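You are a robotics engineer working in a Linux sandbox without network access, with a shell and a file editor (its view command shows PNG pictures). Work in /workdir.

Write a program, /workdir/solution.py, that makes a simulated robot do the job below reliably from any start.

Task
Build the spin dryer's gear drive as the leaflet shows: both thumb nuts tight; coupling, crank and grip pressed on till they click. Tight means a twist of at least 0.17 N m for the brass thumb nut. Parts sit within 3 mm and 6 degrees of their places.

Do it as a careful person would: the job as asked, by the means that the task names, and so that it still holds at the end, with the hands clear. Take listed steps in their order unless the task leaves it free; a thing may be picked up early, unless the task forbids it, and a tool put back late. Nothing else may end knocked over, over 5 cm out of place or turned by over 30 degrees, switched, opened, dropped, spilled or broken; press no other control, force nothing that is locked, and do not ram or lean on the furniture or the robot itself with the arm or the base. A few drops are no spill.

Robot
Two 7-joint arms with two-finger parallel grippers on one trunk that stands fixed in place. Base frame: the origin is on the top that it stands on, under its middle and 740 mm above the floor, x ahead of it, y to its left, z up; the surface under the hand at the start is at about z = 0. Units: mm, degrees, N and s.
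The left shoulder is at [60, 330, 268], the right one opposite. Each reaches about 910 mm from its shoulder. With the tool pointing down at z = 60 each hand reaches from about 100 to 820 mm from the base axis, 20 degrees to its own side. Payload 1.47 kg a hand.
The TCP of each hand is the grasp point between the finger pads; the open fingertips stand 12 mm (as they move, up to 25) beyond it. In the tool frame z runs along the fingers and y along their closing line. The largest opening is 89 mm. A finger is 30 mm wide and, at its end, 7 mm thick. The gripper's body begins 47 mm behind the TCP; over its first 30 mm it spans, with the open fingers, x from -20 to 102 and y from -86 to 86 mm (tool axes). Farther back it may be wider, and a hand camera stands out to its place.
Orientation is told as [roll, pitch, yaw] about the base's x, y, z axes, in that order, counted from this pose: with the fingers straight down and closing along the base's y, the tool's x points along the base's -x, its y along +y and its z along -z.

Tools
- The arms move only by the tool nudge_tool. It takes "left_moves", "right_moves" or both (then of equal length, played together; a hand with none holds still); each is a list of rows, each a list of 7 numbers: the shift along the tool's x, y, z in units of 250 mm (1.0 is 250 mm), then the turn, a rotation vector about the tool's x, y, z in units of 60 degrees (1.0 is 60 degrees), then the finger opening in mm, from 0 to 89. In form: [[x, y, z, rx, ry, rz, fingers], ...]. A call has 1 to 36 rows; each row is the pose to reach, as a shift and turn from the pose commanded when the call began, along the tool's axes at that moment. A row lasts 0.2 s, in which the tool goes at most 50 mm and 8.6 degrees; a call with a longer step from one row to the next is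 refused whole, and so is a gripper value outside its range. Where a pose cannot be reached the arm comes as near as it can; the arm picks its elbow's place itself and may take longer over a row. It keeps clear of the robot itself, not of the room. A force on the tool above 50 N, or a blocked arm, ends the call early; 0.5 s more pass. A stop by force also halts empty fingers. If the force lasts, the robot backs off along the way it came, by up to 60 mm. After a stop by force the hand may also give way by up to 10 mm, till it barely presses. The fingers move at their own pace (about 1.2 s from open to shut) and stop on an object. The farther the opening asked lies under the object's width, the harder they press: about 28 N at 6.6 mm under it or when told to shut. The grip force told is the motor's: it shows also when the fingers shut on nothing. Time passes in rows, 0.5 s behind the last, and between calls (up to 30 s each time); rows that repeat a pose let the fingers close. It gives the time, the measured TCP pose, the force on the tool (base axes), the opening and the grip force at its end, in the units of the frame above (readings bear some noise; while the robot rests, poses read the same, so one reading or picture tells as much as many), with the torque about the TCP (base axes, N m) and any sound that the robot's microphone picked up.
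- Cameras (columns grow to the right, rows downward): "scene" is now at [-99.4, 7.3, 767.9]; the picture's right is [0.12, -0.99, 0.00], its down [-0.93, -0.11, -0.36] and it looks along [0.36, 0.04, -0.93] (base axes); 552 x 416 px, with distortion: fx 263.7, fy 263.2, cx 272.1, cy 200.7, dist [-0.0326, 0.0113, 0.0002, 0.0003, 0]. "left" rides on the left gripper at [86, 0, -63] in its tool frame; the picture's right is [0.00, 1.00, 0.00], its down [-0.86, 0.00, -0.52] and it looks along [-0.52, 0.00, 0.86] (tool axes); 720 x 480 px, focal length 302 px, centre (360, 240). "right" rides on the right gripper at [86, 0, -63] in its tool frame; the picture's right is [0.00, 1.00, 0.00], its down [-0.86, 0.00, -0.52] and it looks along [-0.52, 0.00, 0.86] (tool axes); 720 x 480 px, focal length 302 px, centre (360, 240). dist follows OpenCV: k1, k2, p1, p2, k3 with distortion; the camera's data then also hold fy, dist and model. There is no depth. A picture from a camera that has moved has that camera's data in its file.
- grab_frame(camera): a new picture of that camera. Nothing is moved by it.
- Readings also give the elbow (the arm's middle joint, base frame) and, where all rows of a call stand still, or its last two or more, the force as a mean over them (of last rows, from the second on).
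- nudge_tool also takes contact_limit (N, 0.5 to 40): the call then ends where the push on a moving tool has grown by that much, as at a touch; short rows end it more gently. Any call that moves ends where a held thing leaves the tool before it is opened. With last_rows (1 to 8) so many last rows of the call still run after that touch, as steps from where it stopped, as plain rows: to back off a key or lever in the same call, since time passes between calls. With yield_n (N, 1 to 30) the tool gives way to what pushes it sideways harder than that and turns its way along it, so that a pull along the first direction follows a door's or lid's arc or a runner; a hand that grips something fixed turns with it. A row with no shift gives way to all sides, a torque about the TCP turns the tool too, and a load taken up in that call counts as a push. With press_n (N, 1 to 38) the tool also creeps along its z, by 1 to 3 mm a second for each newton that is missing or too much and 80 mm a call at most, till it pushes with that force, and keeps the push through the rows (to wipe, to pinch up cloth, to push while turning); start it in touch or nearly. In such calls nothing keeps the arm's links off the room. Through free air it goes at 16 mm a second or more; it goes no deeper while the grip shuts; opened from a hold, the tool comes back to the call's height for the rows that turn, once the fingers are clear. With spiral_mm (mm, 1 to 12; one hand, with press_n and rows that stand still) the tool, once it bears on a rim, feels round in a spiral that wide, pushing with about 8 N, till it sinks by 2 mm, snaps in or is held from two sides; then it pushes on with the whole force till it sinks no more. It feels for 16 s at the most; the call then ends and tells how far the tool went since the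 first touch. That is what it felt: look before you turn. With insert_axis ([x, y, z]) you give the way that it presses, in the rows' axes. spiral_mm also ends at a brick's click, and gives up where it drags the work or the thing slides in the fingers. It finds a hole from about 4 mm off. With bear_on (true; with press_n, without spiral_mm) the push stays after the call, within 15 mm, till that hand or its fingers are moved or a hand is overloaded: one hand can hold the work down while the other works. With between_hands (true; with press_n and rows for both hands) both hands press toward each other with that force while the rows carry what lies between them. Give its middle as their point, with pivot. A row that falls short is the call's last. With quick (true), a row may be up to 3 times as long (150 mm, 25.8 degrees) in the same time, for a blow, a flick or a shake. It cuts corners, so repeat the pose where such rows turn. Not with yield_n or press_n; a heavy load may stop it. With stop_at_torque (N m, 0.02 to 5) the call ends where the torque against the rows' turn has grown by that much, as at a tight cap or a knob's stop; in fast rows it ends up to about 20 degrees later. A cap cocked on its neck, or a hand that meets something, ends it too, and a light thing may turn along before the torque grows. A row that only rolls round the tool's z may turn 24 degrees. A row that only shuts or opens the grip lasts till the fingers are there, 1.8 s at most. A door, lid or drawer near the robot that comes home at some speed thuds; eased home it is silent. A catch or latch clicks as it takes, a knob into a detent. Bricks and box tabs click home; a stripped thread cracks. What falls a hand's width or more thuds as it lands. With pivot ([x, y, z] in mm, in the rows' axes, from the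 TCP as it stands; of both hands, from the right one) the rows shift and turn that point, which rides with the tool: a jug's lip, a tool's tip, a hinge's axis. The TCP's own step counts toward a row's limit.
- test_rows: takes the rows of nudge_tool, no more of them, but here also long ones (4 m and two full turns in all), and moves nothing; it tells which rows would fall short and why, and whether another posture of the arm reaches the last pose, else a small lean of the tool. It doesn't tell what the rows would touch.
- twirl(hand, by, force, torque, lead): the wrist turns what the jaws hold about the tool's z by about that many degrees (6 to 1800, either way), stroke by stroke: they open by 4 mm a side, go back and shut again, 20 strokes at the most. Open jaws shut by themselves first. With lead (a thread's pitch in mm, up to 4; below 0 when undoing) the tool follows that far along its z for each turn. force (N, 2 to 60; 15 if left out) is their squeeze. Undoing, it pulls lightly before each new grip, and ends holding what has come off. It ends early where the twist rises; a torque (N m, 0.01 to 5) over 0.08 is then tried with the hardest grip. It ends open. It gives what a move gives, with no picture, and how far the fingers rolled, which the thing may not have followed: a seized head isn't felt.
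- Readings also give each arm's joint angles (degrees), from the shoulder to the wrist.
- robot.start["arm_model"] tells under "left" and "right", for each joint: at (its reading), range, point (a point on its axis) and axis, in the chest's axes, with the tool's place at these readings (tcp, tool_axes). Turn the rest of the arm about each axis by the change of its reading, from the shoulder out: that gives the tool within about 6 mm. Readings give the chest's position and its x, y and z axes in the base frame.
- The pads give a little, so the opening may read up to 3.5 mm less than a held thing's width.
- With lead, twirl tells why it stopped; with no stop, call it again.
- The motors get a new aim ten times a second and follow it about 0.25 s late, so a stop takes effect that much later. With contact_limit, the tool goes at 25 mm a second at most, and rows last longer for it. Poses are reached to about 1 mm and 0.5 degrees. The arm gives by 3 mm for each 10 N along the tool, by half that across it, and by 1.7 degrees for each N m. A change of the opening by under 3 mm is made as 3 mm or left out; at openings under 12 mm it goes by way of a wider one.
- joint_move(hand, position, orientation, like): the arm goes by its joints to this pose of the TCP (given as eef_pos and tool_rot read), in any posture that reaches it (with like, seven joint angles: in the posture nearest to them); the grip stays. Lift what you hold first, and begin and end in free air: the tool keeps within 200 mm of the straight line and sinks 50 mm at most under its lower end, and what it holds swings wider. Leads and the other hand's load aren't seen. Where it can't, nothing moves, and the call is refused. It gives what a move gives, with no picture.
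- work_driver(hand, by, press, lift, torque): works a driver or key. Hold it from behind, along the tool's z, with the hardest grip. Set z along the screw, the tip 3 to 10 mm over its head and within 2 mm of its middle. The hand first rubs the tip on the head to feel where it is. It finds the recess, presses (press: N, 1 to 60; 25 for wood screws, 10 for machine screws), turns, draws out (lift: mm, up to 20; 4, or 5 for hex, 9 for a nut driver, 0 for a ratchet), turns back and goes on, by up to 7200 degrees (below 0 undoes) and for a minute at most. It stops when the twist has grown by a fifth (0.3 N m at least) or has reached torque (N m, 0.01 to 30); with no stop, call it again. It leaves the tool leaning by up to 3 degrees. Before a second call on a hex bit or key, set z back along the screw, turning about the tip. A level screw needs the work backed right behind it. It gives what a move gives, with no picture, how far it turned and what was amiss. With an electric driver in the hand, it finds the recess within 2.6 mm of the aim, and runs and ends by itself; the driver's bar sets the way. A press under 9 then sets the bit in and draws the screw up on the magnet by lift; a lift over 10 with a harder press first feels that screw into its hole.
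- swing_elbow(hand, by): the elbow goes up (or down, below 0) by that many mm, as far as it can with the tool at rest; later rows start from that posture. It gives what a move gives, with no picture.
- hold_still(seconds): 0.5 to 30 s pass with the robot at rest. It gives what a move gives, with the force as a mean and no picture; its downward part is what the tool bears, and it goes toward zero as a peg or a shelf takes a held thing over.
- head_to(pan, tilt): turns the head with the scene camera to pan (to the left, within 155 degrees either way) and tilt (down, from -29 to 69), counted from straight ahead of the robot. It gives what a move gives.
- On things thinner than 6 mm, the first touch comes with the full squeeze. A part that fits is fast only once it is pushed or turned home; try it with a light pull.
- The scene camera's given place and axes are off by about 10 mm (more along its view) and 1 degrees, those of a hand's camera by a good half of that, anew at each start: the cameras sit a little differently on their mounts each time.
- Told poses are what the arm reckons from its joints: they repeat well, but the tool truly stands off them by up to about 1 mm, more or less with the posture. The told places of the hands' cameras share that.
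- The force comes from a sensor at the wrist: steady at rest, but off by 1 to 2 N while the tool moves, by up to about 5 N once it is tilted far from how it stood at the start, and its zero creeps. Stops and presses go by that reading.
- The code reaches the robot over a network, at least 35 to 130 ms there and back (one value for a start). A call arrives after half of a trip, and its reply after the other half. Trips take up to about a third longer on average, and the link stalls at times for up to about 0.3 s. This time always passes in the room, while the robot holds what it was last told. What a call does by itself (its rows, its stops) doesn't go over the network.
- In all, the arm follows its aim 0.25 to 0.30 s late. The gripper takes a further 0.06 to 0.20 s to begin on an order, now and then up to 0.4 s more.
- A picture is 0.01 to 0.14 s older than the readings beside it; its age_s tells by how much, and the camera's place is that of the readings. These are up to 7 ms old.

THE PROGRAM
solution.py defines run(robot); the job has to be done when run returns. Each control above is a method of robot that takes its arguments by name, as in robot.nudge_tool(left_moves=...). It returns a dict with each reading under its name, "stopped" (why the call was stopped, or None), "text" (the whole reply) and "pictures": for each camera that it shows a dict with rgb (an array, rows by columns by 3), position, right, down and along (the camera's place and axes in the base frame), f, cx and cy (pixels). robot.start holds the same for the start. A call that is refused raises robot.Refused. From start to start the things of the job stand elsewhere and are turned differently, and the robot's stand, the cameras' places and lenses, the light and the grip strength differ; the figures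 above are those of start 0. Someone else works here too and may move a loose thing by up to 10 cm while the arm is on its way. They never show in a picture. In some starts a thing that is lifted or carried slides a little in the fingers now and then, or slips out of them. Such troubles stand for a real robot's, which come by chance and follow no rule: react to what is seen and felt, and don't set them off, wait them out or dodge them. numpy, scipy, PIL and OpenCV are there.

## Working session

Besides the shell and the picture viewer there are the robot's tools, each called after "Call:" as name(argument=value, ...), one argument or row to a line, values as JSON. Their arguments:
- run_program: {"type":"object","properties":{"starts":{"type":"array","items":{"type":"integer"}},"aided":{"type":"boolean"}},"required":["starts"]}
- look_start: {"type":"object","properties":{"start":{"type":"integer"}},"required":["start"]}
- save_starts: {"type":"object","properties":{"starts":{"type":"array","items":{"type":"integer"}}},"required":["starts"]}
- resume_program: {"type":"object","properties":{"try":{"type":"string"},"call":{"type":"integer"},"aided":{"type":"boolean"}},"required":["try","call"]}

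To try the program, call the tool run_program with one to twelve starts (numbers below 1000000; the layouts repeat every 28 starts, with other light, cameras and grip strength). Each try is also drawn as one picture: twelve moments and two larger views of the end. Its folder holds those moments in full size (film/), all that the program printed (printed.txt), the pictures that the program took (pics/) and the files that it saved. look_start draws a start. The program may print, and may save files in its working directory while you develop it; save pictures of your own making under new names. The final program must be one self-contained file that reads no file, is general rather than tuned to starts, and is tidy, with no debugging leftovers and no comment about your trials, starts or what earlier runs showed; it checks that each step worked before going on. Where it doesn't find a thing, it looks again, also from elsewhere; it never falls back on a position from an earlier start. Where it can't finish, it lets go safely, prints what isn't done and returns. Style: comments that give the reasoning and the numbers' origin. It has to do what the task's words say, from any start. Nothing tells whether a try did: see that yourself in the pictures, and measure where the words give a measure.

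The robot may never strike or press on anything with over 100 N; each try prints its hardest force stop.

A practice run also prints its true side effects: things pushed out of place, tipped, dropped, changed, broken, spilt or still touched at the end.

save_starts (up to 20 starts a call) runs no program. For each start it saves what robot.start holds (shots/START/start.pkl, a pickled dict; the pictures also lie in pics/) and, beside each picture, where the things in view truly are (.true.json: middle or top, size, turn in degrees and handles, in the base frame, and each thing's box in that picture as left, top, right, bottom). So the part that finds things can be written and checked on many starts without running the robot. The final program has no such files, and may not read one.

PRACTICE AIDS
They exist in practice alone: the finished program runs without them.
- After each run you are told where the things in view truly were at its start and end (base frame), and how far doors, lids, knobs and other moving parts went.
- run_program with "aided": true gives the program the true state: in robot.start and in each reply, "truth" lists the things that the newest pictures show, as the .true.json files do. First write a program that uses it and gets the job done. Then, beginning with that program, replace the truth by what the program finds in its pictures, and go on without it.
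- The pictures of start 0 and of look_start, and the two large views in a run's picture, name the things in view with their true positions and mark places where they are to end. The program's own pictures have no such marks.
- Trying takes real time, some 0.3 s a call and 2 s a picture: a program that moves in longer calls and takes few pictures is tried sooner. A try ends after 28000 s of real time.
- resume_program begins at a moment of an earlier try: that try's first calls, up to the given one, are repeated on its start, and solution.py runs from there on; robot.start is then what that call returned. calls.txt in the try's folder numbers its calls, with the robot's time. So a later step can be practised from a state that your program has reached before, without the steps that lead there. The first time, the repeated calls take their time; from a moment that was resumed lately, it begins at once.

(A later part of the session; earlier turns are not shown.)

```bash
cd /workdir && cat src/e_arm.py src/f_bench.py
```

```text
# ---------------------------------------------------------------------------------------------
# The arms: kinematics, and balls that stand for their bulk
# ---------------------------------------------------------------------------------------------

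SHOULDER = {"left": np.array([60.0, 330, 268]), "right": np.array([60.0, -330, 268])}
SENSE = {"left": -1, "right": 1}  # the left arm counts joints 1, 3, 5 and 7 the other way round
# From each joint to the next with all readings at 0, and the joints' ranges (from arm_model).
LINKS = np.array([(0, 0, 0), (0, 0, 0), (52.5, 0, 293), (-77.5, 0, 342.5), (0, 0, 0), (-76, 0, 97),
                  (0, 0, 149.8)])
LOWEST = np.array([-175, -116, -175, -3, -175, -95, -175.0]) + 4
HIGHEST = np.array([175, 118, 175, 181, 175, 178, 175.0]) - 4
# (joint, x, y, z, radius) in the frame behind that joint, from the right arm's outline in the
# scene camera; the left arm is its mirror image. The last three balls are the wrist.
ARM_BALLS = np.array([(1, 0, -15, 0, 55), (1, 0, 78, 0, 55), (1, 0, 88, 65, 48), (1, 0, 75, 130, 52),
                      (1, 0, 0, 140, 58), (2, 15, 0, 215, 52), (3, 0, 0, 0, 58), (3, 0, -65, 0, 55),
                      (3, -38, -78, 65, 48), (3, -77.5, -62, 130, 52), (3, -77.5, 0, 140, 55),
                      (4, 0, -10, -130, 48), (4, 0, -62, -115, 45), (4, 0, -72, -55, 42),
                      (4, 0, -62, 0, 48), (5, 0, 0, 0, 52), (5, -76, 0, 0, 52), (5, -76, 0, 60, 45)])
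UPPER_ARM, WRIST = slice(0, 5), slice(len(ARM_BALLS) - 3, None)  # the latter with the hand
COLUMNS = {side: Body(cores=[np.vstack([drum(46, 0, 85, x + dx, y, 16) for dx in (-40, 17)] + [ring(48, 115, x, y, 16)]),
                             drum(51, 100, 200, x, y, 12), lathe([(51, 150), (65, 220), (65, 310), (40, 325)], x, y, 12)])
           for side, (x, y, _) in SHOULDER.items()}
# Their flanges, and the plugs at their backs.
FEET = [Body(cores=[drum(65, 0, 10, x, y, 16), box((x - 110, x), (y - 28, y + 28), (15, 60))]) for x, y, _ in SHOULDER.values()]
# The scene camera's post: foot, ball head, clamp plate and the rod that leans back.
POST = Body(cores=[drum(50, 0, 38, n=12), drum(34, 38, 92, n=12), box((-112, 78), (-30, 30), (90, 112)),
                   np.vstack([ring(18, 106, -10, n=8), ring(18, 800, -150, n=8)])])
STAND = [(body, np.eye(4)) for body in (POST, *COLUMNS.values(), *FEET)]


def frames(side, Q):
    """For postures Q: each joint's place, the axes behind it, and the tool's pose."""
    Q = np.radians(np.atleast_2d(Q))
    place, axes = np.tile(SHOULDER[side], (len(Q), 1)), np.tile(np.eye(3), (len(Q), 1, 1))
    places, all_axes = [], []
    for j in range(7):
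        about = np.array([0, 1, 0] if j % 2 else [0, 0, SENSE[side]])
        axes = axes @ Rotation.from_rotvec(Q[:, j, None] * about).as_matrix()
        places.append(place)
        all_axes.append(axes)
        place = place + axes @ LINKS[j]
    tool = np.tile(np.eye(4), (len(Q), 1, 1))
    tool[:, :3, :3], tool[:, :3, 3] = axes * [-1, -1, 1], place
    return np.stack(places, 1), np.stack(all_axes, 1), tool


def swing_to(side, points):
    """The first joint's reading with the arm towards these points."""
    return SENSE[side] * heading((points - SHOULDER[side]).T)


def postures(side, goals):
    """Elbow-up postures for these tool poses, and which of them get there."""
    goals = np.reshape(goals, (-1, 4, 4))
    Q = np.tile([0.0, 10, 0, 115, 0, 55, 0], (len(goals), 1))
    Q[:, 0] = swing_to(side, goals[:, :3, 3] - 200 * goals[:, :3, 2])
    Q[:, 6] = wrap(Q[:, 0] - SENSE[side] * heading(goals[:, :2, 0].T))
    willing = np.array([1, 1, 0.02, 1, 1, 1, 1])  # joint 3 would swing the elbow sideways
    for _ in range(40):
        places, axes, tool = frames(side, Q)
        miss = np.c_[(goals[:, :3, 3] - tool[:, :3, 3]) / 300,
                     Rotation.from_matrix(goals[:, :3, :3] @ tool[:, :3, :3].swapaxes(1, 2)).as_rotvec()]
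        A = np.where(np.arange(7)[:, None] % 2, axes[..., 1], SENSE[side] * axes[..., 2])
        J = np.concatenate([np.cross(A, tool[:, None, :3, 3] - places) / 300, A], 2)
        WJ = J * willing[:, None]
        step = np.degrees(WJ @ np.linalg.solve(J.swapaxes(1, 2) @ WJ + 1e-4 * np.eye(6), miss[..., None]))[..., 0]
        if np.abs(step).max() < 1e-3:
            break
        Q = np.clip(Q + step / np.maximum(1, np.abs(step).max(1, keepdims=True) / 15), LOWEST, HIGHEST)
    return Q, np.abs(miss).max(1) < 1e-3


def hand_balls(opening):
    """(x, y, z, radius) in the tool frame: fingertips, ribs, knuckles, body and camera."""
    half, tip = opening / 2, fingertip(opening)
    balls = [(x, s * (half + y), tip - back, r) for s in (1, -1) for xs, y, back, r in (
        ((-12, -4, 4, 12), 3.5, 4, 4), ((-12, 0, 12), 3.5, 13, 4), ((-8, 8), 6, 20, 8),
        ((-8, 8), 6, 34, 9), ((0,), 16, 56, 20)) for x in xs]
    balls += [(0, s * y, -72, 25) for s in (1, -1) for y in (15, max(half + 17, 40))]
    return np.array(balls + [(45, 0, -72, 22), (82, 0, -70, 23), (0, 0, -110, 48), (0, 0, -150, 45)], float)


def arm_balls(side, Q, hand):
    """The middles (posture, ball, xyz) and the radii of the balls of an arm and its hand."""
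    places, axes, tool = frames(side, Q)
    j = ARM_BALLS[:, 0].astype(int)
    arm = places[:, j] + np.einsum("nbij,bj->nbi", axes[:, j], ARM_BALLS[:, 1:4] * [1, SENSE[side], 1])
    hand_at = tool[:, None, :3, 3] + np.einsum("nij,bj->nbi", tool[:, :3, :3], hand[:, :3])
    return np.concatenate([arm, hand_at], 1), np.r_[ARM_BALLS[:, 4], hand[:, 3]]


class Trouble(Exception):
    """A step did not work."""


class Blocked(Trouble):
    """A hand did not get to where it was sent, or found no hold there."""


class Arm:
    """One arm's controls, in poses of the base frame."""

    def __init__(self, robot, side):
        self.robot, self.side = robot, side
        self.clicked = False  # whether a click was heard since this was last reset
        self.read(robot.start)
        self.asked = 89.0  # the opening last asked for
        self.load = None  # (part, its pose in the tool frame)
        self.came_from = self.joints  # the posture in which its last leg through the room began
        self.clear_z = None  # while the hand is down at its work: the height that it came from
        self.told_camera = inv(self.pose) @ told_pose(robot.start["pictures"][side])
        self.camera = self.told_camera  # the camera's true pose in the tool frame, once calibrated
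        self.trust = 0.0  # how well the fingers' outline bore that pose out

    def read(self, reply):
        self.pose = shift(*reply[self.side + "_eef_pos"])
        self.pose[:3, :3] = Rotation.from_euler("xyz", reply[self.side + "_tool_rot"], degrees=True).as_matrix()
        self.pose = self.pose @ TOOL_DOWN
        self.joints = np.array(reply[self.side + "_joint angles"], float)
        self.opening = reply[self.side + "_grip_width"]
        self.force = np.array(reply[self.side + "_force"], float)
        self.torque = np.array(reply[self.side + "_wrist_torque"], float)
        self.stopped = reply["stopped"]
        heard = [line for line in reply["text"].splitlines() if line.startswith("heard")]
        self.clicked |= any(word in line for line in heard for word in ("snap", "click"))

    def play(self, poses, openings=None, **options):
        """One row for each pose; the fingers stay as asked, or take these openings."""
        openings = openings or [self.asked] * len(poses)
        steps = [inv(self.pose) @ T for T in poses]
        rows = [np.r_[D[:3, 3] / 250, turn_of(D) / 60, opening].round(6).tolist()
                for D, opening in zip(steps, openings)]
        self.asked = openings[-1]
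        self.read(self.robot.nudge_tool(**{self.side + "_moves": rows}, **options))

    def line(self, goal, mm=25.0, degrees=8.0, **options):
        """Go straight to goal, with at most these steps a row, and come to rest."""
        D = inv(self.pose) @ goal
        n = int(np.clip(np.ceil(max(norm(D[:3, 3]) / mm, norm(turn_of(D)) / degrees)), 1, 33))
        shares = [(k + 1) / n for k in range(n)] + [1, 1]
        self.play([self.pose @ shift(*s * D[:3, 3]) @ turn(*s * turn_of(D)) for s in shares], **options)

    def go(self, goal, **options):
        """The same, where nothing ought to be in the way."""
        self.line(goal, **options)
        if self.stopped or self.off(goal):
            raise Blocked(f"the {self.side} hand did not get there: {self.stopped or 'out of reach'}")

    def set_fingers(self, opening):
        self.play([self.pose], [opening])

    def joint_move(self, q):
        goal = frames(self.side, q)[2][0]
        angles = Rotation.from_matrix((goal @ TOOL_DOWN)[:3, :3]).as_euler("xyz", degrees=True)
        self.read(self.robot.joint_move(hand=self.side, position=goal[:3, 3].tolist(),
                                        orientation=angles.tolist(), like=q.tolist()))

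    def push(self, most, farthest):
        """From a touch, press down with up to that force till it clicks or has gone that far; then ease off.

        The arm gives by 0.3 mm/N along the tool and 0.15 across. It also bends sideways under a push,
        which would cock the part or turn the crank, so each step gives way to the side force and
        takes back half of the drift.
        A held part is rocked about its foot as well: that takes the friction out of the fit, which
        is about half of the force needed.
        """
        start, free, aim = self.pose, self.force, np.zeros(3)
        for _ in range(18):
            load = self.force - free
            if self.clicked or start[2, 3] - self.pose[2, 3] > farthest or (load[2] > most - 2 and not self.load):
                break
            step = np.r_[np.clip(0.2 * load[:2] + (start - self.pose)[:2, 3] / 2, -1.5, 1.5), -min(0.3 * (most - load[2]), 2.5)]
            goal, rocking = shift(*step) @ self.pose, []
            if self.load and load[2] > most - 6:
                foot = shift(*self.load[1][:3, 3])
                rocking = [goal @ foot @ turn(x=4 * np.sin(k * np.pi / 4)) @ inv(foot) for k in range(1, 16)]
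            self.play(rocking + [goal] * 2)
            if self.stopped:
                return
            aim += step
        self.play([shift(*(self.pose - start)[:3, 3] - aim) @ self.pose] * 2)

    def tighten(self, by, torque):
        """Turn a nut on by that many degrees at the most; the twist that it took, if it stopped."""
        self.read(self.robot.twirl(hand=self.side, by=float(by), torque=torque, lead=1.0))
        self.asked = self.opening
        slipped_at = re.search(r"at about ([\d.]+) N m", self.stopped or "")
        return float(slipped_at[1]) if slipped_at else torque * ("torque asked" in (self.stopped or ""))

    def trace(self, q):
        """Lead the tool along the way that the joints would take to q."""
        n = int(np.abs(q - self.joints).sum() / 3) + 2
        poses = list(frames(self.side, np.linspace(self.joints, q, n))[2][1:])
        for k in range(0, len(poses), 18):
            self.play(poses[k:k + 18])
            if self.stopped or self.off(poses[k:k + 18][-1]):
                return

    def off(self, goal):
        """Whether the tool has stayed clearly short of goal."""
        miss = inv(self.pose) @ goal
        return norm(miss[:3, 3]) > 4 or norm(turn_of(miss)) > 3

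    def look(self, picture=None):
        picture = picture or self.robot.grab_frame(camera=self.side)["pictures"][self.side]
        if self.trust < 0.92 and not self.load:
            self.calibrate(View(picture, self.told_camera))
        tool = told_pose(picture) @ inv(self.told_camera)
        view = View(picture, tool @ self.camera, [(fingers(self.opening), tool)])
        view.tool = tool
        return view

    def calibrate(self, view):
        """Find where the camera truly sits from the outline of the fingers in its picture."""
        body = fingers(self.opening)
        # Its told place is off by about 5 mm and half a degree, which is more than one fit finds.
        guesses = [self.told_camera @ inv(self.camera)] + [shift(*at) for at in box(*[(-6, 6)] * 3)]
        for guess in guesses:
            T = view.fit(body, guess, [5, 5, 5, 0.5, 0.5, 0.5], self.told_camera, reach=30)
            if view.match(body, T) > self.trust:
                self.camera, self.trust = inv(T) @ self.told_camera, view.match(body, T)
            if self.trust > 0.88:
                break

# ---------------------------------------------------------------------------------------------
# The bench: what stands where, and safe ways for the arms between it
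# ---------------------------------------------------------------------------------------------

class Part:
    def __init__(self, key):
        self.key, self.kind, self.body = key, KINDS[key], KINDS[key].body
        self.pose = None  # None while it is in a hand or not found
        self.trail = []  # where it was, or seemed to be, since it was last taken or set down
        self.stations = []  # where it has been set down
        self.circled = []  # the places that were looked at from all round since it was lost
        self.lay = None  # its pose when it was last taken
        self.fallen = False  # whether it may have come to rest in an unusual way
        self.placed = False  # whether it is on its pin
        self.done = False
        self.attempts = 0  # at mounting it, since it was last taken
        self.axis_votes = np.zeros(3)  # which way its axis points, by the looks since it was last lost or taken
        self.votes = 0j  # how its mark is turned on the base: one pitch is a full turn of this number

    @property
    def last_place(self):
        return self.trail[-1] if self.trail else None

    def lose(self, place, fallen=False):
        self.trail.append(np.array(place))
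        self.pose, self.placed, self.fallen = None, False, self.fallen or fallen
        self.circled, self.axis_votes = [], np.zeros(3)


def above(T, by):
    """Backed off from a tool pose, half way between straight up and back along the fingers."""
    way = np.array([0, 0, 1]) - T[:3, 2]
    return shift(*by * way / norm(way)) @ T


def distance(a, b):
    """Between postures, in degrees of the shoulder's swing; the wrist's joints move less bulk."""
    return norm((a - b) * [1, 1, 1, 0.7, 0.4, 0.4, 0.25], axis=-1)


def sweep(corners):
    """Postures every 2 degrees along a way by the joints."""
    return np.vstack([np.linspace(a, b, int(distance(a, b) / 2) + 2) for a, b in zip(corners, corners[1:])])


def road_map(side):
    """A lattice of postures with the fingers down, and the links between neighbours."""
    reaches, heights = (190, 250, 330, 430, 540, 640), (150, 210, 280, 350, 420)
    ahead, reached = postures(side, [shift(*SHOULDER[side][:2]) @ shift(reach, 0, z) @ turn(x=180)
                                     for reach in reaches for z in heights])
    bearings, rolls = range(-168, 169, 12), range(-150, 151, 60)
    nodes = np.array([[bearing, q[1], 0, q[3], 0, q[5], roll] for bearing in bearings for roll in rolls for q in ahead])
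    index = np.arange(len(nodes)).reshape(len(bearings), len(rolls), len(reaches), len(heights))
    links = np.vstack([np.c_[np.delete(index, 0, k).ravel(), np.delete(index, -1, k).ravel()] for k in range(4)])
    return nodes, links[reached[links % len(ahead)].all(1)]


ROADS = {side: road_map(side) for side in SHOULDER}
BUMP = Body(cores=[drum(80, -80, 80, n=12)])  # stands for whatever unseen thing a hand has met


class Bench:
    ROOMY = 25.0  # mm of air that make a way through the room safe; more earns nothing
    RISE = 80.0  # from this far above, the hand comes down to its work in a straight line

    def __init__(self, robot):
        self.robot = robot
        self.arms = {side: Arm(robot, side) for side in SHOULDER}
        self.room = Room()
        self.base = Part("base")
        self.base_fits = []  # its poses as measured so far
        self.parts = [Part(key) for key in ORDER]
        self.rest = []  # (body, pose) of the bridge's rest, once seen
        self.bumps = []  # (body, pose) of what was met on the way
        self.planned = []  # (body, pose) of parts that are taken to be mounted already, for thinking ahead
        self.sectors = {side: (-180, 180) for side in SHOULDER}  # within which each shoulder swings freely
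        self.errand = None  # the (side, tool pose) last set out for
        self.shunned = []  # those that proved hard to get to

    def other(self, arm):
        return self.arms["left" if arm.side == "right" else "right"]

    def loaded_arm(self):
        return next((arm for arm in self.arms.values() if arm.load), None)

    def things(self, but=()):
        found = [(p.body, p.pose) for p in [self.base] + self.parts if p.pose is not None and p not in but]
        return found + self.rest + self.planned

    def hand(self, arm):
        """The balls of a hand as it is now, with its load."""
        balls = hand_balls(max(arm.opening, 12))
        if arm.load:
            part, held = arm.load
            corners = carry(held, np.vstack([v[::max(1, len(v) // 12)] for v in part.body.lumps]))
            balls = np.vstack([balls, np.c_[corners, np.full(len(corners), 2.0)]])
        return balls

    def air(self, side, Q, hand, but=(), close=False):
        """The air round each ball in each posture; the other arm's column counts, not its links.

        In close work things are known to a millimetre, so air round the fingers counts fourfold.
        """
        middles, radii = arm_balls(side, Q, hand)

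        def gaps(things, middles=middles, radii=radii):
            flat = middles.reshape(-1, 3)
            least = np.min([body.distance(carry(inv(T), flat)) for body, T in things], axis=0)
            return least.reshape(middles.shape[:2]) - radii

        air = middles[..., 2] - radii
        # At work the fingertips may all but touch the top; on the way, a part may have been put anywhere.
        air = np.where(radii > 15, 2, 50) * air if close else air - 40
        if self.things(but):
            air = np.minimum(air, gaps(self.things(but)) * (np.where(radii > 15, 2, 4) if close else 1))
        air = np.minimum(air, self.room.distance(middles) - radii)
        air[:, UPPER_ARM] = np.inf  # it stays above all but the leaflet, and far from that
        air = np.minimum(air, self.room.inside(self.room.walls, middles) - radii)
        air = np.minimum(air, gaps([thing for thing in STAND if thing[0] is not COLUMNS[side]] + self.bumps * (not close)))
        own = norm(middles[:, WRIST, None] - middles[:, None, UPPER_ARM], axis=-1) - radii[UPPER_ARM]
        air[:, WRIST] = np.min([air[:, WRIST], own.min(2) - radii[WRIST],
                                gaps([(COLUMNS[side], np.eye(4))], middles[:, WRIST], radii[WRIST])], axis=0)
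        return air

    def find_sectors(self):
        """From the base, how far each arm can swing before the post or a wall leaves it little room."""
        for side, (nodes, _) in ROADS.items():
            tight = np.setdiff1d(nodes[:, 0], nodes[self.air(side, nodes, hand_balls(50)).min(1) > 18, 0])
            ahead = swing_to(side, self.base.pose[:3, 3])
            self.sectors[side] = tight[tight < ahead - 12].max(initial=-180), tight[tight > ahead + 12].min(initial=180)

    def cut_off(self, side, swings):
        return (swings < self.sectors[side][0]) | (swings > self.sectors[side][1])

    def between(self, side, Q, hand, Q_other, hand_other):
        """The air from each ball of one arm, in each posture, to the other arm in any of its postures."""
        a, ra = arm_balls(side, Q, hand)
        b, rb = arm_balls("left" if side == "right" else "right", Q_other, hand_other)
        gaps = [KDTree(b[:, sized].reshape(-1, 3)).query(a, distance_upper_bound=300)[0] - rb[sized].max()
                for sized in (rb < 10, (rb >= 10) & (rb < 30), (rb >= 30) & (rb < 50), rb >= 50)]
        return np.min(gaps, axis=0) - ra

    def rate(self, side, goals, openings, but=()):
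        """The worth of working at each tool pose: about the air there and on the way down, in mm."""
        hand = np.vstack([hand_balls(opening) for opening in np.atleast_1d(openings)])
        Q, reached = postures(side, [above(T, up * self.RISE) for T in goals for up in (0, 0.25, 1)])
        air = np.full(len(Q), -999.0)
        if reached.any():
            air[reached] = self.air(side, Q[reached], hand, but, close=True).min(1)
            # The robot itself keeps its hand 23 mm off its columns.
            middles, radii = arm_balls(side, Q[reached], hand)
            for column in COLUMNS.values():
                gaps = column.distance(middles[:, WRIST].reshape(-1, 3)).reshape(len(middles), -1) - radii[WRIST]
                air[reached] = np.minimum(air[reached], 2 * (gaps.min(1) - 24))
        air = np.minimum(air.reshape(-1, 3).min(1), self.ROOMY)
        # Prefer joints far from their ends, an arm that isn't stretched and a wrist that is bent.
        ends = np.minimum(Q - LOWEST, HIGHEST - Q)[:, [3, 5, 6]] - [0, 0, 10]
        slack = np.c_[ends, Q[:, 3] - 55, np.abs(Q[:, 5]) - 20].min(1).reshape(-1, 3).min(1)
        ease = np.interp(slack, [-20, 0, 20], [0.1, 0.4, 1]) * np.where(self.cut_off(side, Q[::3, 0]), 0.3, 1)
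        worth = np.where(air > 0, air * ease + slack / 100 + 0.3, air)
        for shunned_side, U in self.shunned:
            alike = [side == shunned_side and norm(T[:3, 3] - U[:3, 3]) < 30 and norm(turn_of(inv(U) @ T)) < 35
                     for T in goals]
            worth = np.where(alike, 0.2 * worth - 1, worth)
        return worth

    def route(self, arm, goal=None, parking=None, round_other=True):
        """Postures that lead through free air to the posture goal.

        Or, given what it costs to stay at each posture of the road map, to one of them.
        """
        side, hand, other = arm.side, self.hand(arm), self.other(arm)
        nodes, links = ROADS[side]
        back, first, last = len(nodes) + np.arange(3)  # the way back may be the only one out of a corner
        nodes = np.vstack([nodes, arm.came_from, arm.joints, arm.joints if goal is None else goal])

        def air_round(Q):
            air = self.air(side, Q, hand)
            if round_other:
                air = np.minimum(air, self.between(side, Q, hand, other.joints, self.hand(other)))
            return air, arm_balls(side, Q, hand)[0]

        ends = list(zip(*air_round(nodes[first:])))

        def toll(Q):
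            """The factor on a way's length. Its ends may be tight; away from them each ball is to get clear."""
            air, middles = air_round(Q)
            due = np.min([there - 2 + 0.1 * norm(middles - at, axis=2) for there, at in ends], axis=0)
            lack = (np.minimum(due, self.ROOMY) - air).max(1).clip(0)
            return 1 + (lack / 4) ** 2 + 1e5 * (lack > 18)

        def cost(a, b):
            return toll(sweep(nodes[[a, b]])).max() * distance(nodes[a], nodes[b])

        if goal is not None and toll(sweep(nodes[first:])).max() < 1.5:
            return nodes[first:]
        tolls = np.r_[toll(nodes[:first]), 1, 1]
        near = [(end, k) for end in (back, first, last)[:2 if goal is None else 3]
                for k in np.argsort(distance(nodes[end], nodes[:back]) * tolls[:back])[:20]]
        links = np.vstack([links, near, (back, first)])
        costs = tolls[links].max(1) * distance(*nodes[links.T])
        known = np.zeros(len(links), bool)
        if goal is None:
            links = np.vstack([links, np.c_[np.full(back, last), np.arange(back)]])
            costs, known = np.r_[costs, parking + 1], np.r_[known, np.ones(back, bool)]
        number = {frozenset(link): k for k, link in enumerate(links.tolist())}
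        while True:  # only the links of the best way are looked at closely
            graph = csr_matrix((costs + 1e-6, links.T), (len(nodes),) * 2)
            total, onward = dijkstra(graph, directed=False, indices=last, return_predecessors=True)
            if total[first] > 2e4:
                raise Blocked(f"the {side} arm finds no free way")
            way = [first]
            while way[-1] != last:
                way.append(onward[way[-1]])
            used = [number[frozenset(link)] for link in zip(way, way[1:])]
            if known[used].all():
                break
            for k in [k for k in used if not known[k]]:
                costs[k], known[k] = cost(*links[k]), True
        way, run, short = way[:-1] if goal is None else way, np.cumsum(np.r_[0, costs[used]]), [0]
        while short[-1] < len(way) - 1:  # cut the corners that can be cut
            a = short[-1]
            short.append(next(b for b in range(len(way) - 1, a, -1)
                              if b == a + 1 or cost(way[a], way[b]) < run[b] - run[a] + 10))
        return nodes[[way[k] for k in short]]

    def make_room(self, arm, Q, enough=35):
        """Move the other arm out of the way of these postures of arm."""
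        idle, Q = self.other(arm), np.vstack([arm.joints, Q])

        def apart(P, Q):
            return self.between(idle.side, P, self.hand(idle), Q, self.hand(arm)).min(1)

        if apart(idle.joints, Q) > enough:
            return
        room = apart(ROADS[idle.side][0], Q[np.linspace(0, len(Q) - 1, 12).astype(int)])
        self.follow(idle, self.route(idle, parking=np.interp(room, [10, 15, 50, 150], [1e5, 3000, 60, 0])))
        if apart(idle.joints, Q) < 8:
            raise Blocked(f"the {idle.side} arm can't make room")

    def follow(self, arm, route):
        for goal in route[1:]:
            start = arm.joints
            if np.abs(goal - start).max() < 0.5:
                continue
            # joint_move takes only legs that keep near their straight line.
            legs = int(np.abs((goal - start) / [55, 40, 90, 60, 90, 70, 400]).max()) + 1
            if arm.load:  # in short legs it stays slow, so that a part that slips is not flung away
                legs += int(distance(start, goal) / 8)
            for q in np.linspace(start, goal, legs + 1)[1:]:
                try:
                    arm.joint_move(q)
                except self.robot.Refused:
                    arm.trace(q)
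                aim = frames(arm.side, q)[2][0]
                if "force" in (arm.stopped or ""):
                    ahead = (aim - arm.pose)[:3, 3]
                    self.bumps.append((BUMP, shift(*carry(arm.pose, (0, 0, -70)) + 150 * ahead / (norm(ahead) + 1))))
                if arm.stopped or arm.off(aim):
                    raise Blocked(f"the {arm.side} arm did not get there: {arm.stopped or 'out of reach'}")

    def travel(self, arm, goal, up=0.0):
        """Go through free air to up above goal, with room made for going on down."""
        self.errand = arm.side, goal
        over, there = postures(arm.side, [above(goal, up), goal])[0]
        route = self.route(arm, over, round_other=False)
        try:
            self.make_room(arm, sweep([*route, there]))
        except Blocked:  # the other arm is cornered: it is enough if it clears the goal
            self.make_room(arm, sweep([over, there]), enough=15)
            route = self.route(arm, over)
        self.follow(arm, route)
```

```bash
cd /workdir && cat src/g_search.py
```

```text
# ---------------------------------------------------------------------------------------------
# Looking round
# ---------------------------------------------------------------------------------------------

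class Lookout(Bench):
    SURE = 0.27  # the least score of a sighting that counts

    def __init__(self, robot):
        super().__init__(robot)
        balls = [arm_balls(side, arm.joints, self.hand(arm)) for side, arm in self.arms.items()]
        self.first_balls = np.vstack([b[0][0] for b in balls]), np.concatenate([b[1] for b in balls])
        self.surveyed = False
        self.unscouted = np.ones_like(self.room.height)  # falls for each cell that has been looked at for free room
        self.range = 130  # how far from its last places a part is expected; it grows while searches fail
        self.mirages = []  # (key, place) of sightings that a close look did not bear out

    def robot_mask(self, view, arm=None):
        """The pixels that the robot takes up in a picture of that arm's camera, or the scene's."""
        mask = np.uint8(view.cover(view.hiding + STAND))
        for one in self.arms.values():
            middles, radii = arm_balls(one.side, one.joints, self.hand(one))
            depths = (middles[0] - view.eye) @ view.pose[:3, 2]
            for pixel, r, depth in list(zip(view.project(middles[0]), radii, depths))[:WRIST.start if one is arm else None]:
                if depth > 1.2 * r and np.abs(pixel).max() < 3000:
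                    cv2.circle(mask, tuple(map(int, pixel)), int(1.1 * r * view.f[0] / depth), 1, -1)
        return mask > 0

    def study(self, arm, picture=None):
        """A hand camera's picture, with the free room and the tints worked out."""
        view = arm.look(picture)
        view.blind = self.robot_mask(view, arm)
        self.room.find_top(view)
        self.room.learn(view)
        self.chart()
        view.tints = tints(view)
        return view

    def scan_scene(self, picture=None):
        picture = picture or self.robot.grab_frame(camera="scene")["pictures"]["scene"]
        view = View(picture, told_pose(picture))
        view.blind = self.robot_mask(view)
        self.room.find_top(view)
        self.room.learn(view)
        self.chart()

    def chart(self):
        if not self.surveyed:  # later, slanting views would only blur the outline
            self.room.outline(self.first_balls)
        self.room.chart(self.things() + STAND)

    def spot(self, view, parts):
        """(score, key, pose) of what a picture shows of these parts, apart from the other things."""
        others = self.things(but=parts)
        if any(p.key == "bridge" for p in parts):
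            others = [thing for thing in others if thing[0] is not REST]

        def where(point):
            return self.room.inside(self.room.edges, point) > -10 and norm(point - view.eye) < 680

        return [(score, key, T) for key, odds in {p.key: 0.9 if p.fallen else 0.75 for p in parts}.items()
                for score, T in sightings(view, key, view.blind, where, odds)
                if score > self.SURE and not overlaps(KINDS[key].body, T, others)]

    def assign(self, seen, parts):
        """Give each of these parts its best sighting at a place of its own; return those that have none."""
        taken, left = [], list(parts)
        # The crank's hub by itself looks much like the spacer, so a larger thing counts for more.
        for _, key, T in sorted(seen, key=lambda one: -one[0] * KINDS[one[1]].body.radius ** 0.25):
            alike = [p for p in left if p.key == key]
            if alike and not overlaps(KINDS[key].body, T, taken):
                part = min(alike, key=lambda p: 0 if p.last_place is None else norm(p.last_place - T[:3, 3]))
                self.settle(part, T)
                taken.append((part.body, T))
                left.remove(part)
        return left

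    def settle(self, part, T):
        either_way_up = part.key in ("spacer", "bridge")
        part.pose = part.body.flipped(T, 0) if either_way_up and tilt(T) > 100 else T
        if part.key == "bridge" and part.lay is None and T[2, 3] > 10:
            self.rest = [(REST, shift(z=-T[2, 3]) @ T)]

    def credit(self, key, T):
        """A sighting counts half where one has been wrong before, and nothing in the leaflet or the bins."""
        if self.surveyed and self.room.distance(carry(T, KINDS[key].body.middle)) < -5:
            return 0
        return 0.5 if any(key == k and norm(T[:3, 3] - at) < 15 for k, at in self.mirages) else 1

    def viewpoints(self):
        """Cells on the top, and tool poses high over them with how well each would show each cell."""
        cells = self.room.cells[::8, ::8].reshape(-1, 3)
        cells, points = cells[self.room.inside(self.room.edges, cells) > -100] + [0, 0, 10], []
        for side, arm in self.arms.items():
            poses = [shift(*SHOULDER[side][:2]) @ turn(z=a) @ shift(reach, 0, z) @ turn(z=yaw) @ TOOL_DOWN
                     for a in range(-180, 180, 20) for reach in (280, 400, 520, 640) for z in (240, 330)
                     for yaw in range(0, 360, 60)]
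            poses = [T for T in poses if self.room.inside(self.room.edges, T[:3, 3]) > 30
                     and self.room.inside(self.room.walls, carry(T, [(0, 0, 0), arm.camera[:3, 3]])).min() > 130]
            for T, q, reached in zip(poses, *postures(side, poses)):
                if reached:
                    x, y, depth = carry(inv(T @ arm.camera), cells).T
                    # The picture spans 1.19 by 0.79 to each side; the fingers fill its lower middle.
                    shown = (abs(x) < 1.05 * depth) & (y > -0.68 * depth) & (y < np.where(abs(x) > 0.75 * depth, 0.6, 0.08) * depth)
                    points.append((arm, T, q, shown * np.clip((640 - norm([x, y, depth], axis=0)) / 200, 0, 1)))
        return cells, points

    def search(self, views=()):
        """Look from one place after another till all missing parts are found."""
        held = [arm.load[0] for arm in self.arms.values() if arm.load]
        missing = [p for p in [self.base] + self.parts if p.pose is None and p not in held]
        cells, points = self.viewpoints()
        unseen, seen = np.ones(len(cells)), []
        for _ in range(16):
            for part in missing:
                part.pose = None
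            for view in views:
                seen += [(score * self.credit(key, T), key, T) for score, key, T in self.spot(view, missing)]
            left = self.assign([one for one in seen if one[0] > self.SURE], missing)
            self.chart()
            if not left:
                self.range = 130
                return
            # A moved or fallen part is near its last place; at first the parts lie round the middle.
            likely = sum(1 / (1 + (norm((cells - at)[:, :2], axis=1) / (self.range if p.trail else 450)) ** 3)
                         for p in left for at in p.trail or [self.room.middle])
            likely *= unseen * (self.room.inside(self.room.edges, cells) > 0)
            arm, shown = self.go_to_look(points, cells, likely)
            unseen *= 1 - 0.9 * shown
            views = [self.study(arm)]
        self.range *= 3
        raise Trouble("not found: " + ", ".join(p.kind.name for p in left))

    def scout(self):
        """Look at what is still unseen round the parts and the shoulders, for the arms need room there."""
        cells, points = self.viewpoints()
        places = [T[:2, 3] for _, T in self.things()] + [at[:2] for at in SHOULDER.values()]
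        near = np.interp(np.min([norm(cells[:, :2] - at, axis=1) for at in places], axis=0), [200, 400], [1, 0])
        for _ in range(4):
            likely = near * self.unscouted[self.room.index(cells)] * (self.room.distance(cells + [0, 0, 220]) < 0)
            if max(point[3] @ likely for point in points) < 8:
                return
            arm, shown = self.go_to_look(points, cells, likely)
            self.unscouted[self.room.index(cells)] *= 1 - 0.9 * shown
            self.study(arm)

    def take_post(self, arm, pose):
        """Go to a place to look from. Half open, the fingers hide the least."""
        self.travel(arm, pose)
        if abs(arm.opening - 50) > 10:
            arm.set_fingers(50)

    def go_to_look(self, points, cells, likely):
        """Take a free hand to the viewpoint that shows the most of the likely cells."""
        choices = []
        for arm, T, q, shown in sorted(points, key=lambda point: -point[3] @ likely):
            if not arm.load and self.air(arm.side, q, self.hand(arm)).min() > 20:
                eye = (T @ arm.camera)[:3, 3]
                shown = shown * ~np.any([body.hides(eye, cells, 15) for body, _ in STAND], axis=0)
                choices.append((shown @ likely / (1 + np.abs(q - arm.joints)[:6].max() / 300), arm, T, shown))
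                if len(choices) == 80:
                    break
        for _, arm, T, shown in sorted(choices, key=lambda choice: -choice[0]):
            try:
                self.take_post(arm, T)
                return arm, shown
            except Trouble:
                continue
        raise Trouble("no hand can get anywhere to look")

    def circle(self, place):
        """Pictures of a place from up to four sides."""
        poses = [shift(*place[:2], z) @ turn(z=yaw) @ shift(-back) @ TOOL_DOWN
                 for yaw in range(0, 360, 30) for z, back in ((170, 50), (240, 20))]
        choices = [(arm, T, q) for side, arm in self.arms.items()
                   for T, q, worth in zip(poses, postures(side, poses)[0], self.rate(side, poses, 50)) if worth > 10]
        views = []
        while choices and len(views) < 4:
            choices.sort(key=lambda choice: distance(choice[2], choice[0].joints) + choice[1][2, 3])
            arm, T, _ = choices.pop(0)
            try:
                self.take_post(arm, T)
            except Trouble:
                continue
            views.append(self.study(arm))
            choices = [choice for choice in choices if choice[1][:3, 0] @ T[:3, 0] < 0.3]
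        if len(views) < 2:
            raise Trouble("there is no room to look from several sides")
        for view in views:  # the leaflet shows the parts' tints too
            view.blind |= self.room.distance(view.at_height(np.indices(view.size).T, 0)) < 0
        return views

    def survey(self):
        self.scan_scene(self.robot.start["pictures"]["scene"])
        views = [self.study(arm, self.robot.start["pictures"][side]) for side, arm in self.arms.items()]
        for arm in self.arms.values():
            arm.set_fingers(50)  # narrower fingers hide less, and need less room
        try:
            self.search(views)
        except Trouble:  # a missing part is looked for again when its turn comes
            if self.base.pose is None:
                self.search()
        self.scan_scene()
        self.scout()
        self.surveyed = True
        self.find_sectors()
        self.look_at_base()

    def look_at_base(self):
        """Measure the base from close by; only its pins tell its two ends apart."""
        poses = [shift(*self.base.pose[:2, 3], 150) @ turn(z=yaw) @ shift(x=20) @ TOOL_DOWN
                 for yaw in heading(self.base.pose[:, 0]) + np.array([60, 90, 120, 240, 270, 300])]
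        choices = [(worth, side, T) for side, arm in self.arms.items()
                   for worth, T in zip(self.rate(side, poses, arm.opening), poses)]
        for _, side, T in sorted(choices, key=lambda choice: -choice[0])[:6]:
            try:
                self.travel(self.arms[side], T)
            except Trouble:
                continue
            view, others = self.arms[side].look(), self.things([self.base])
            U = view.fit(BASE, self.base.pose, [5, 5, 0, 0, 0, 3], others=others, reach=15)
            ends = [view.fit(FITTINGS, U @ turn(z=a), [1, 1, 0, 0, 0, 1], others=others) for a in (0, 180)]
            pins = [view.match(PINS, U, others) for U in ends]
            if max(pins) > min(pins) + 0.1:
                self.base.pose = ends[np.argmax(pins)]
                return
        raise Trouble("the base can't be made out")


def overlaps(body, T, things):
    """Whether a body stands where one of these things is."""
    middles = carry(T, [v.mean(0) for v in body.lumps])
    return any(other.distance(carry(inv(U), middles)).min() < 3
               or body.distance(carry(inv(T) @ U, [v.mean(0) for v in other.lumps])).min() < 3 for other, U in things)
```

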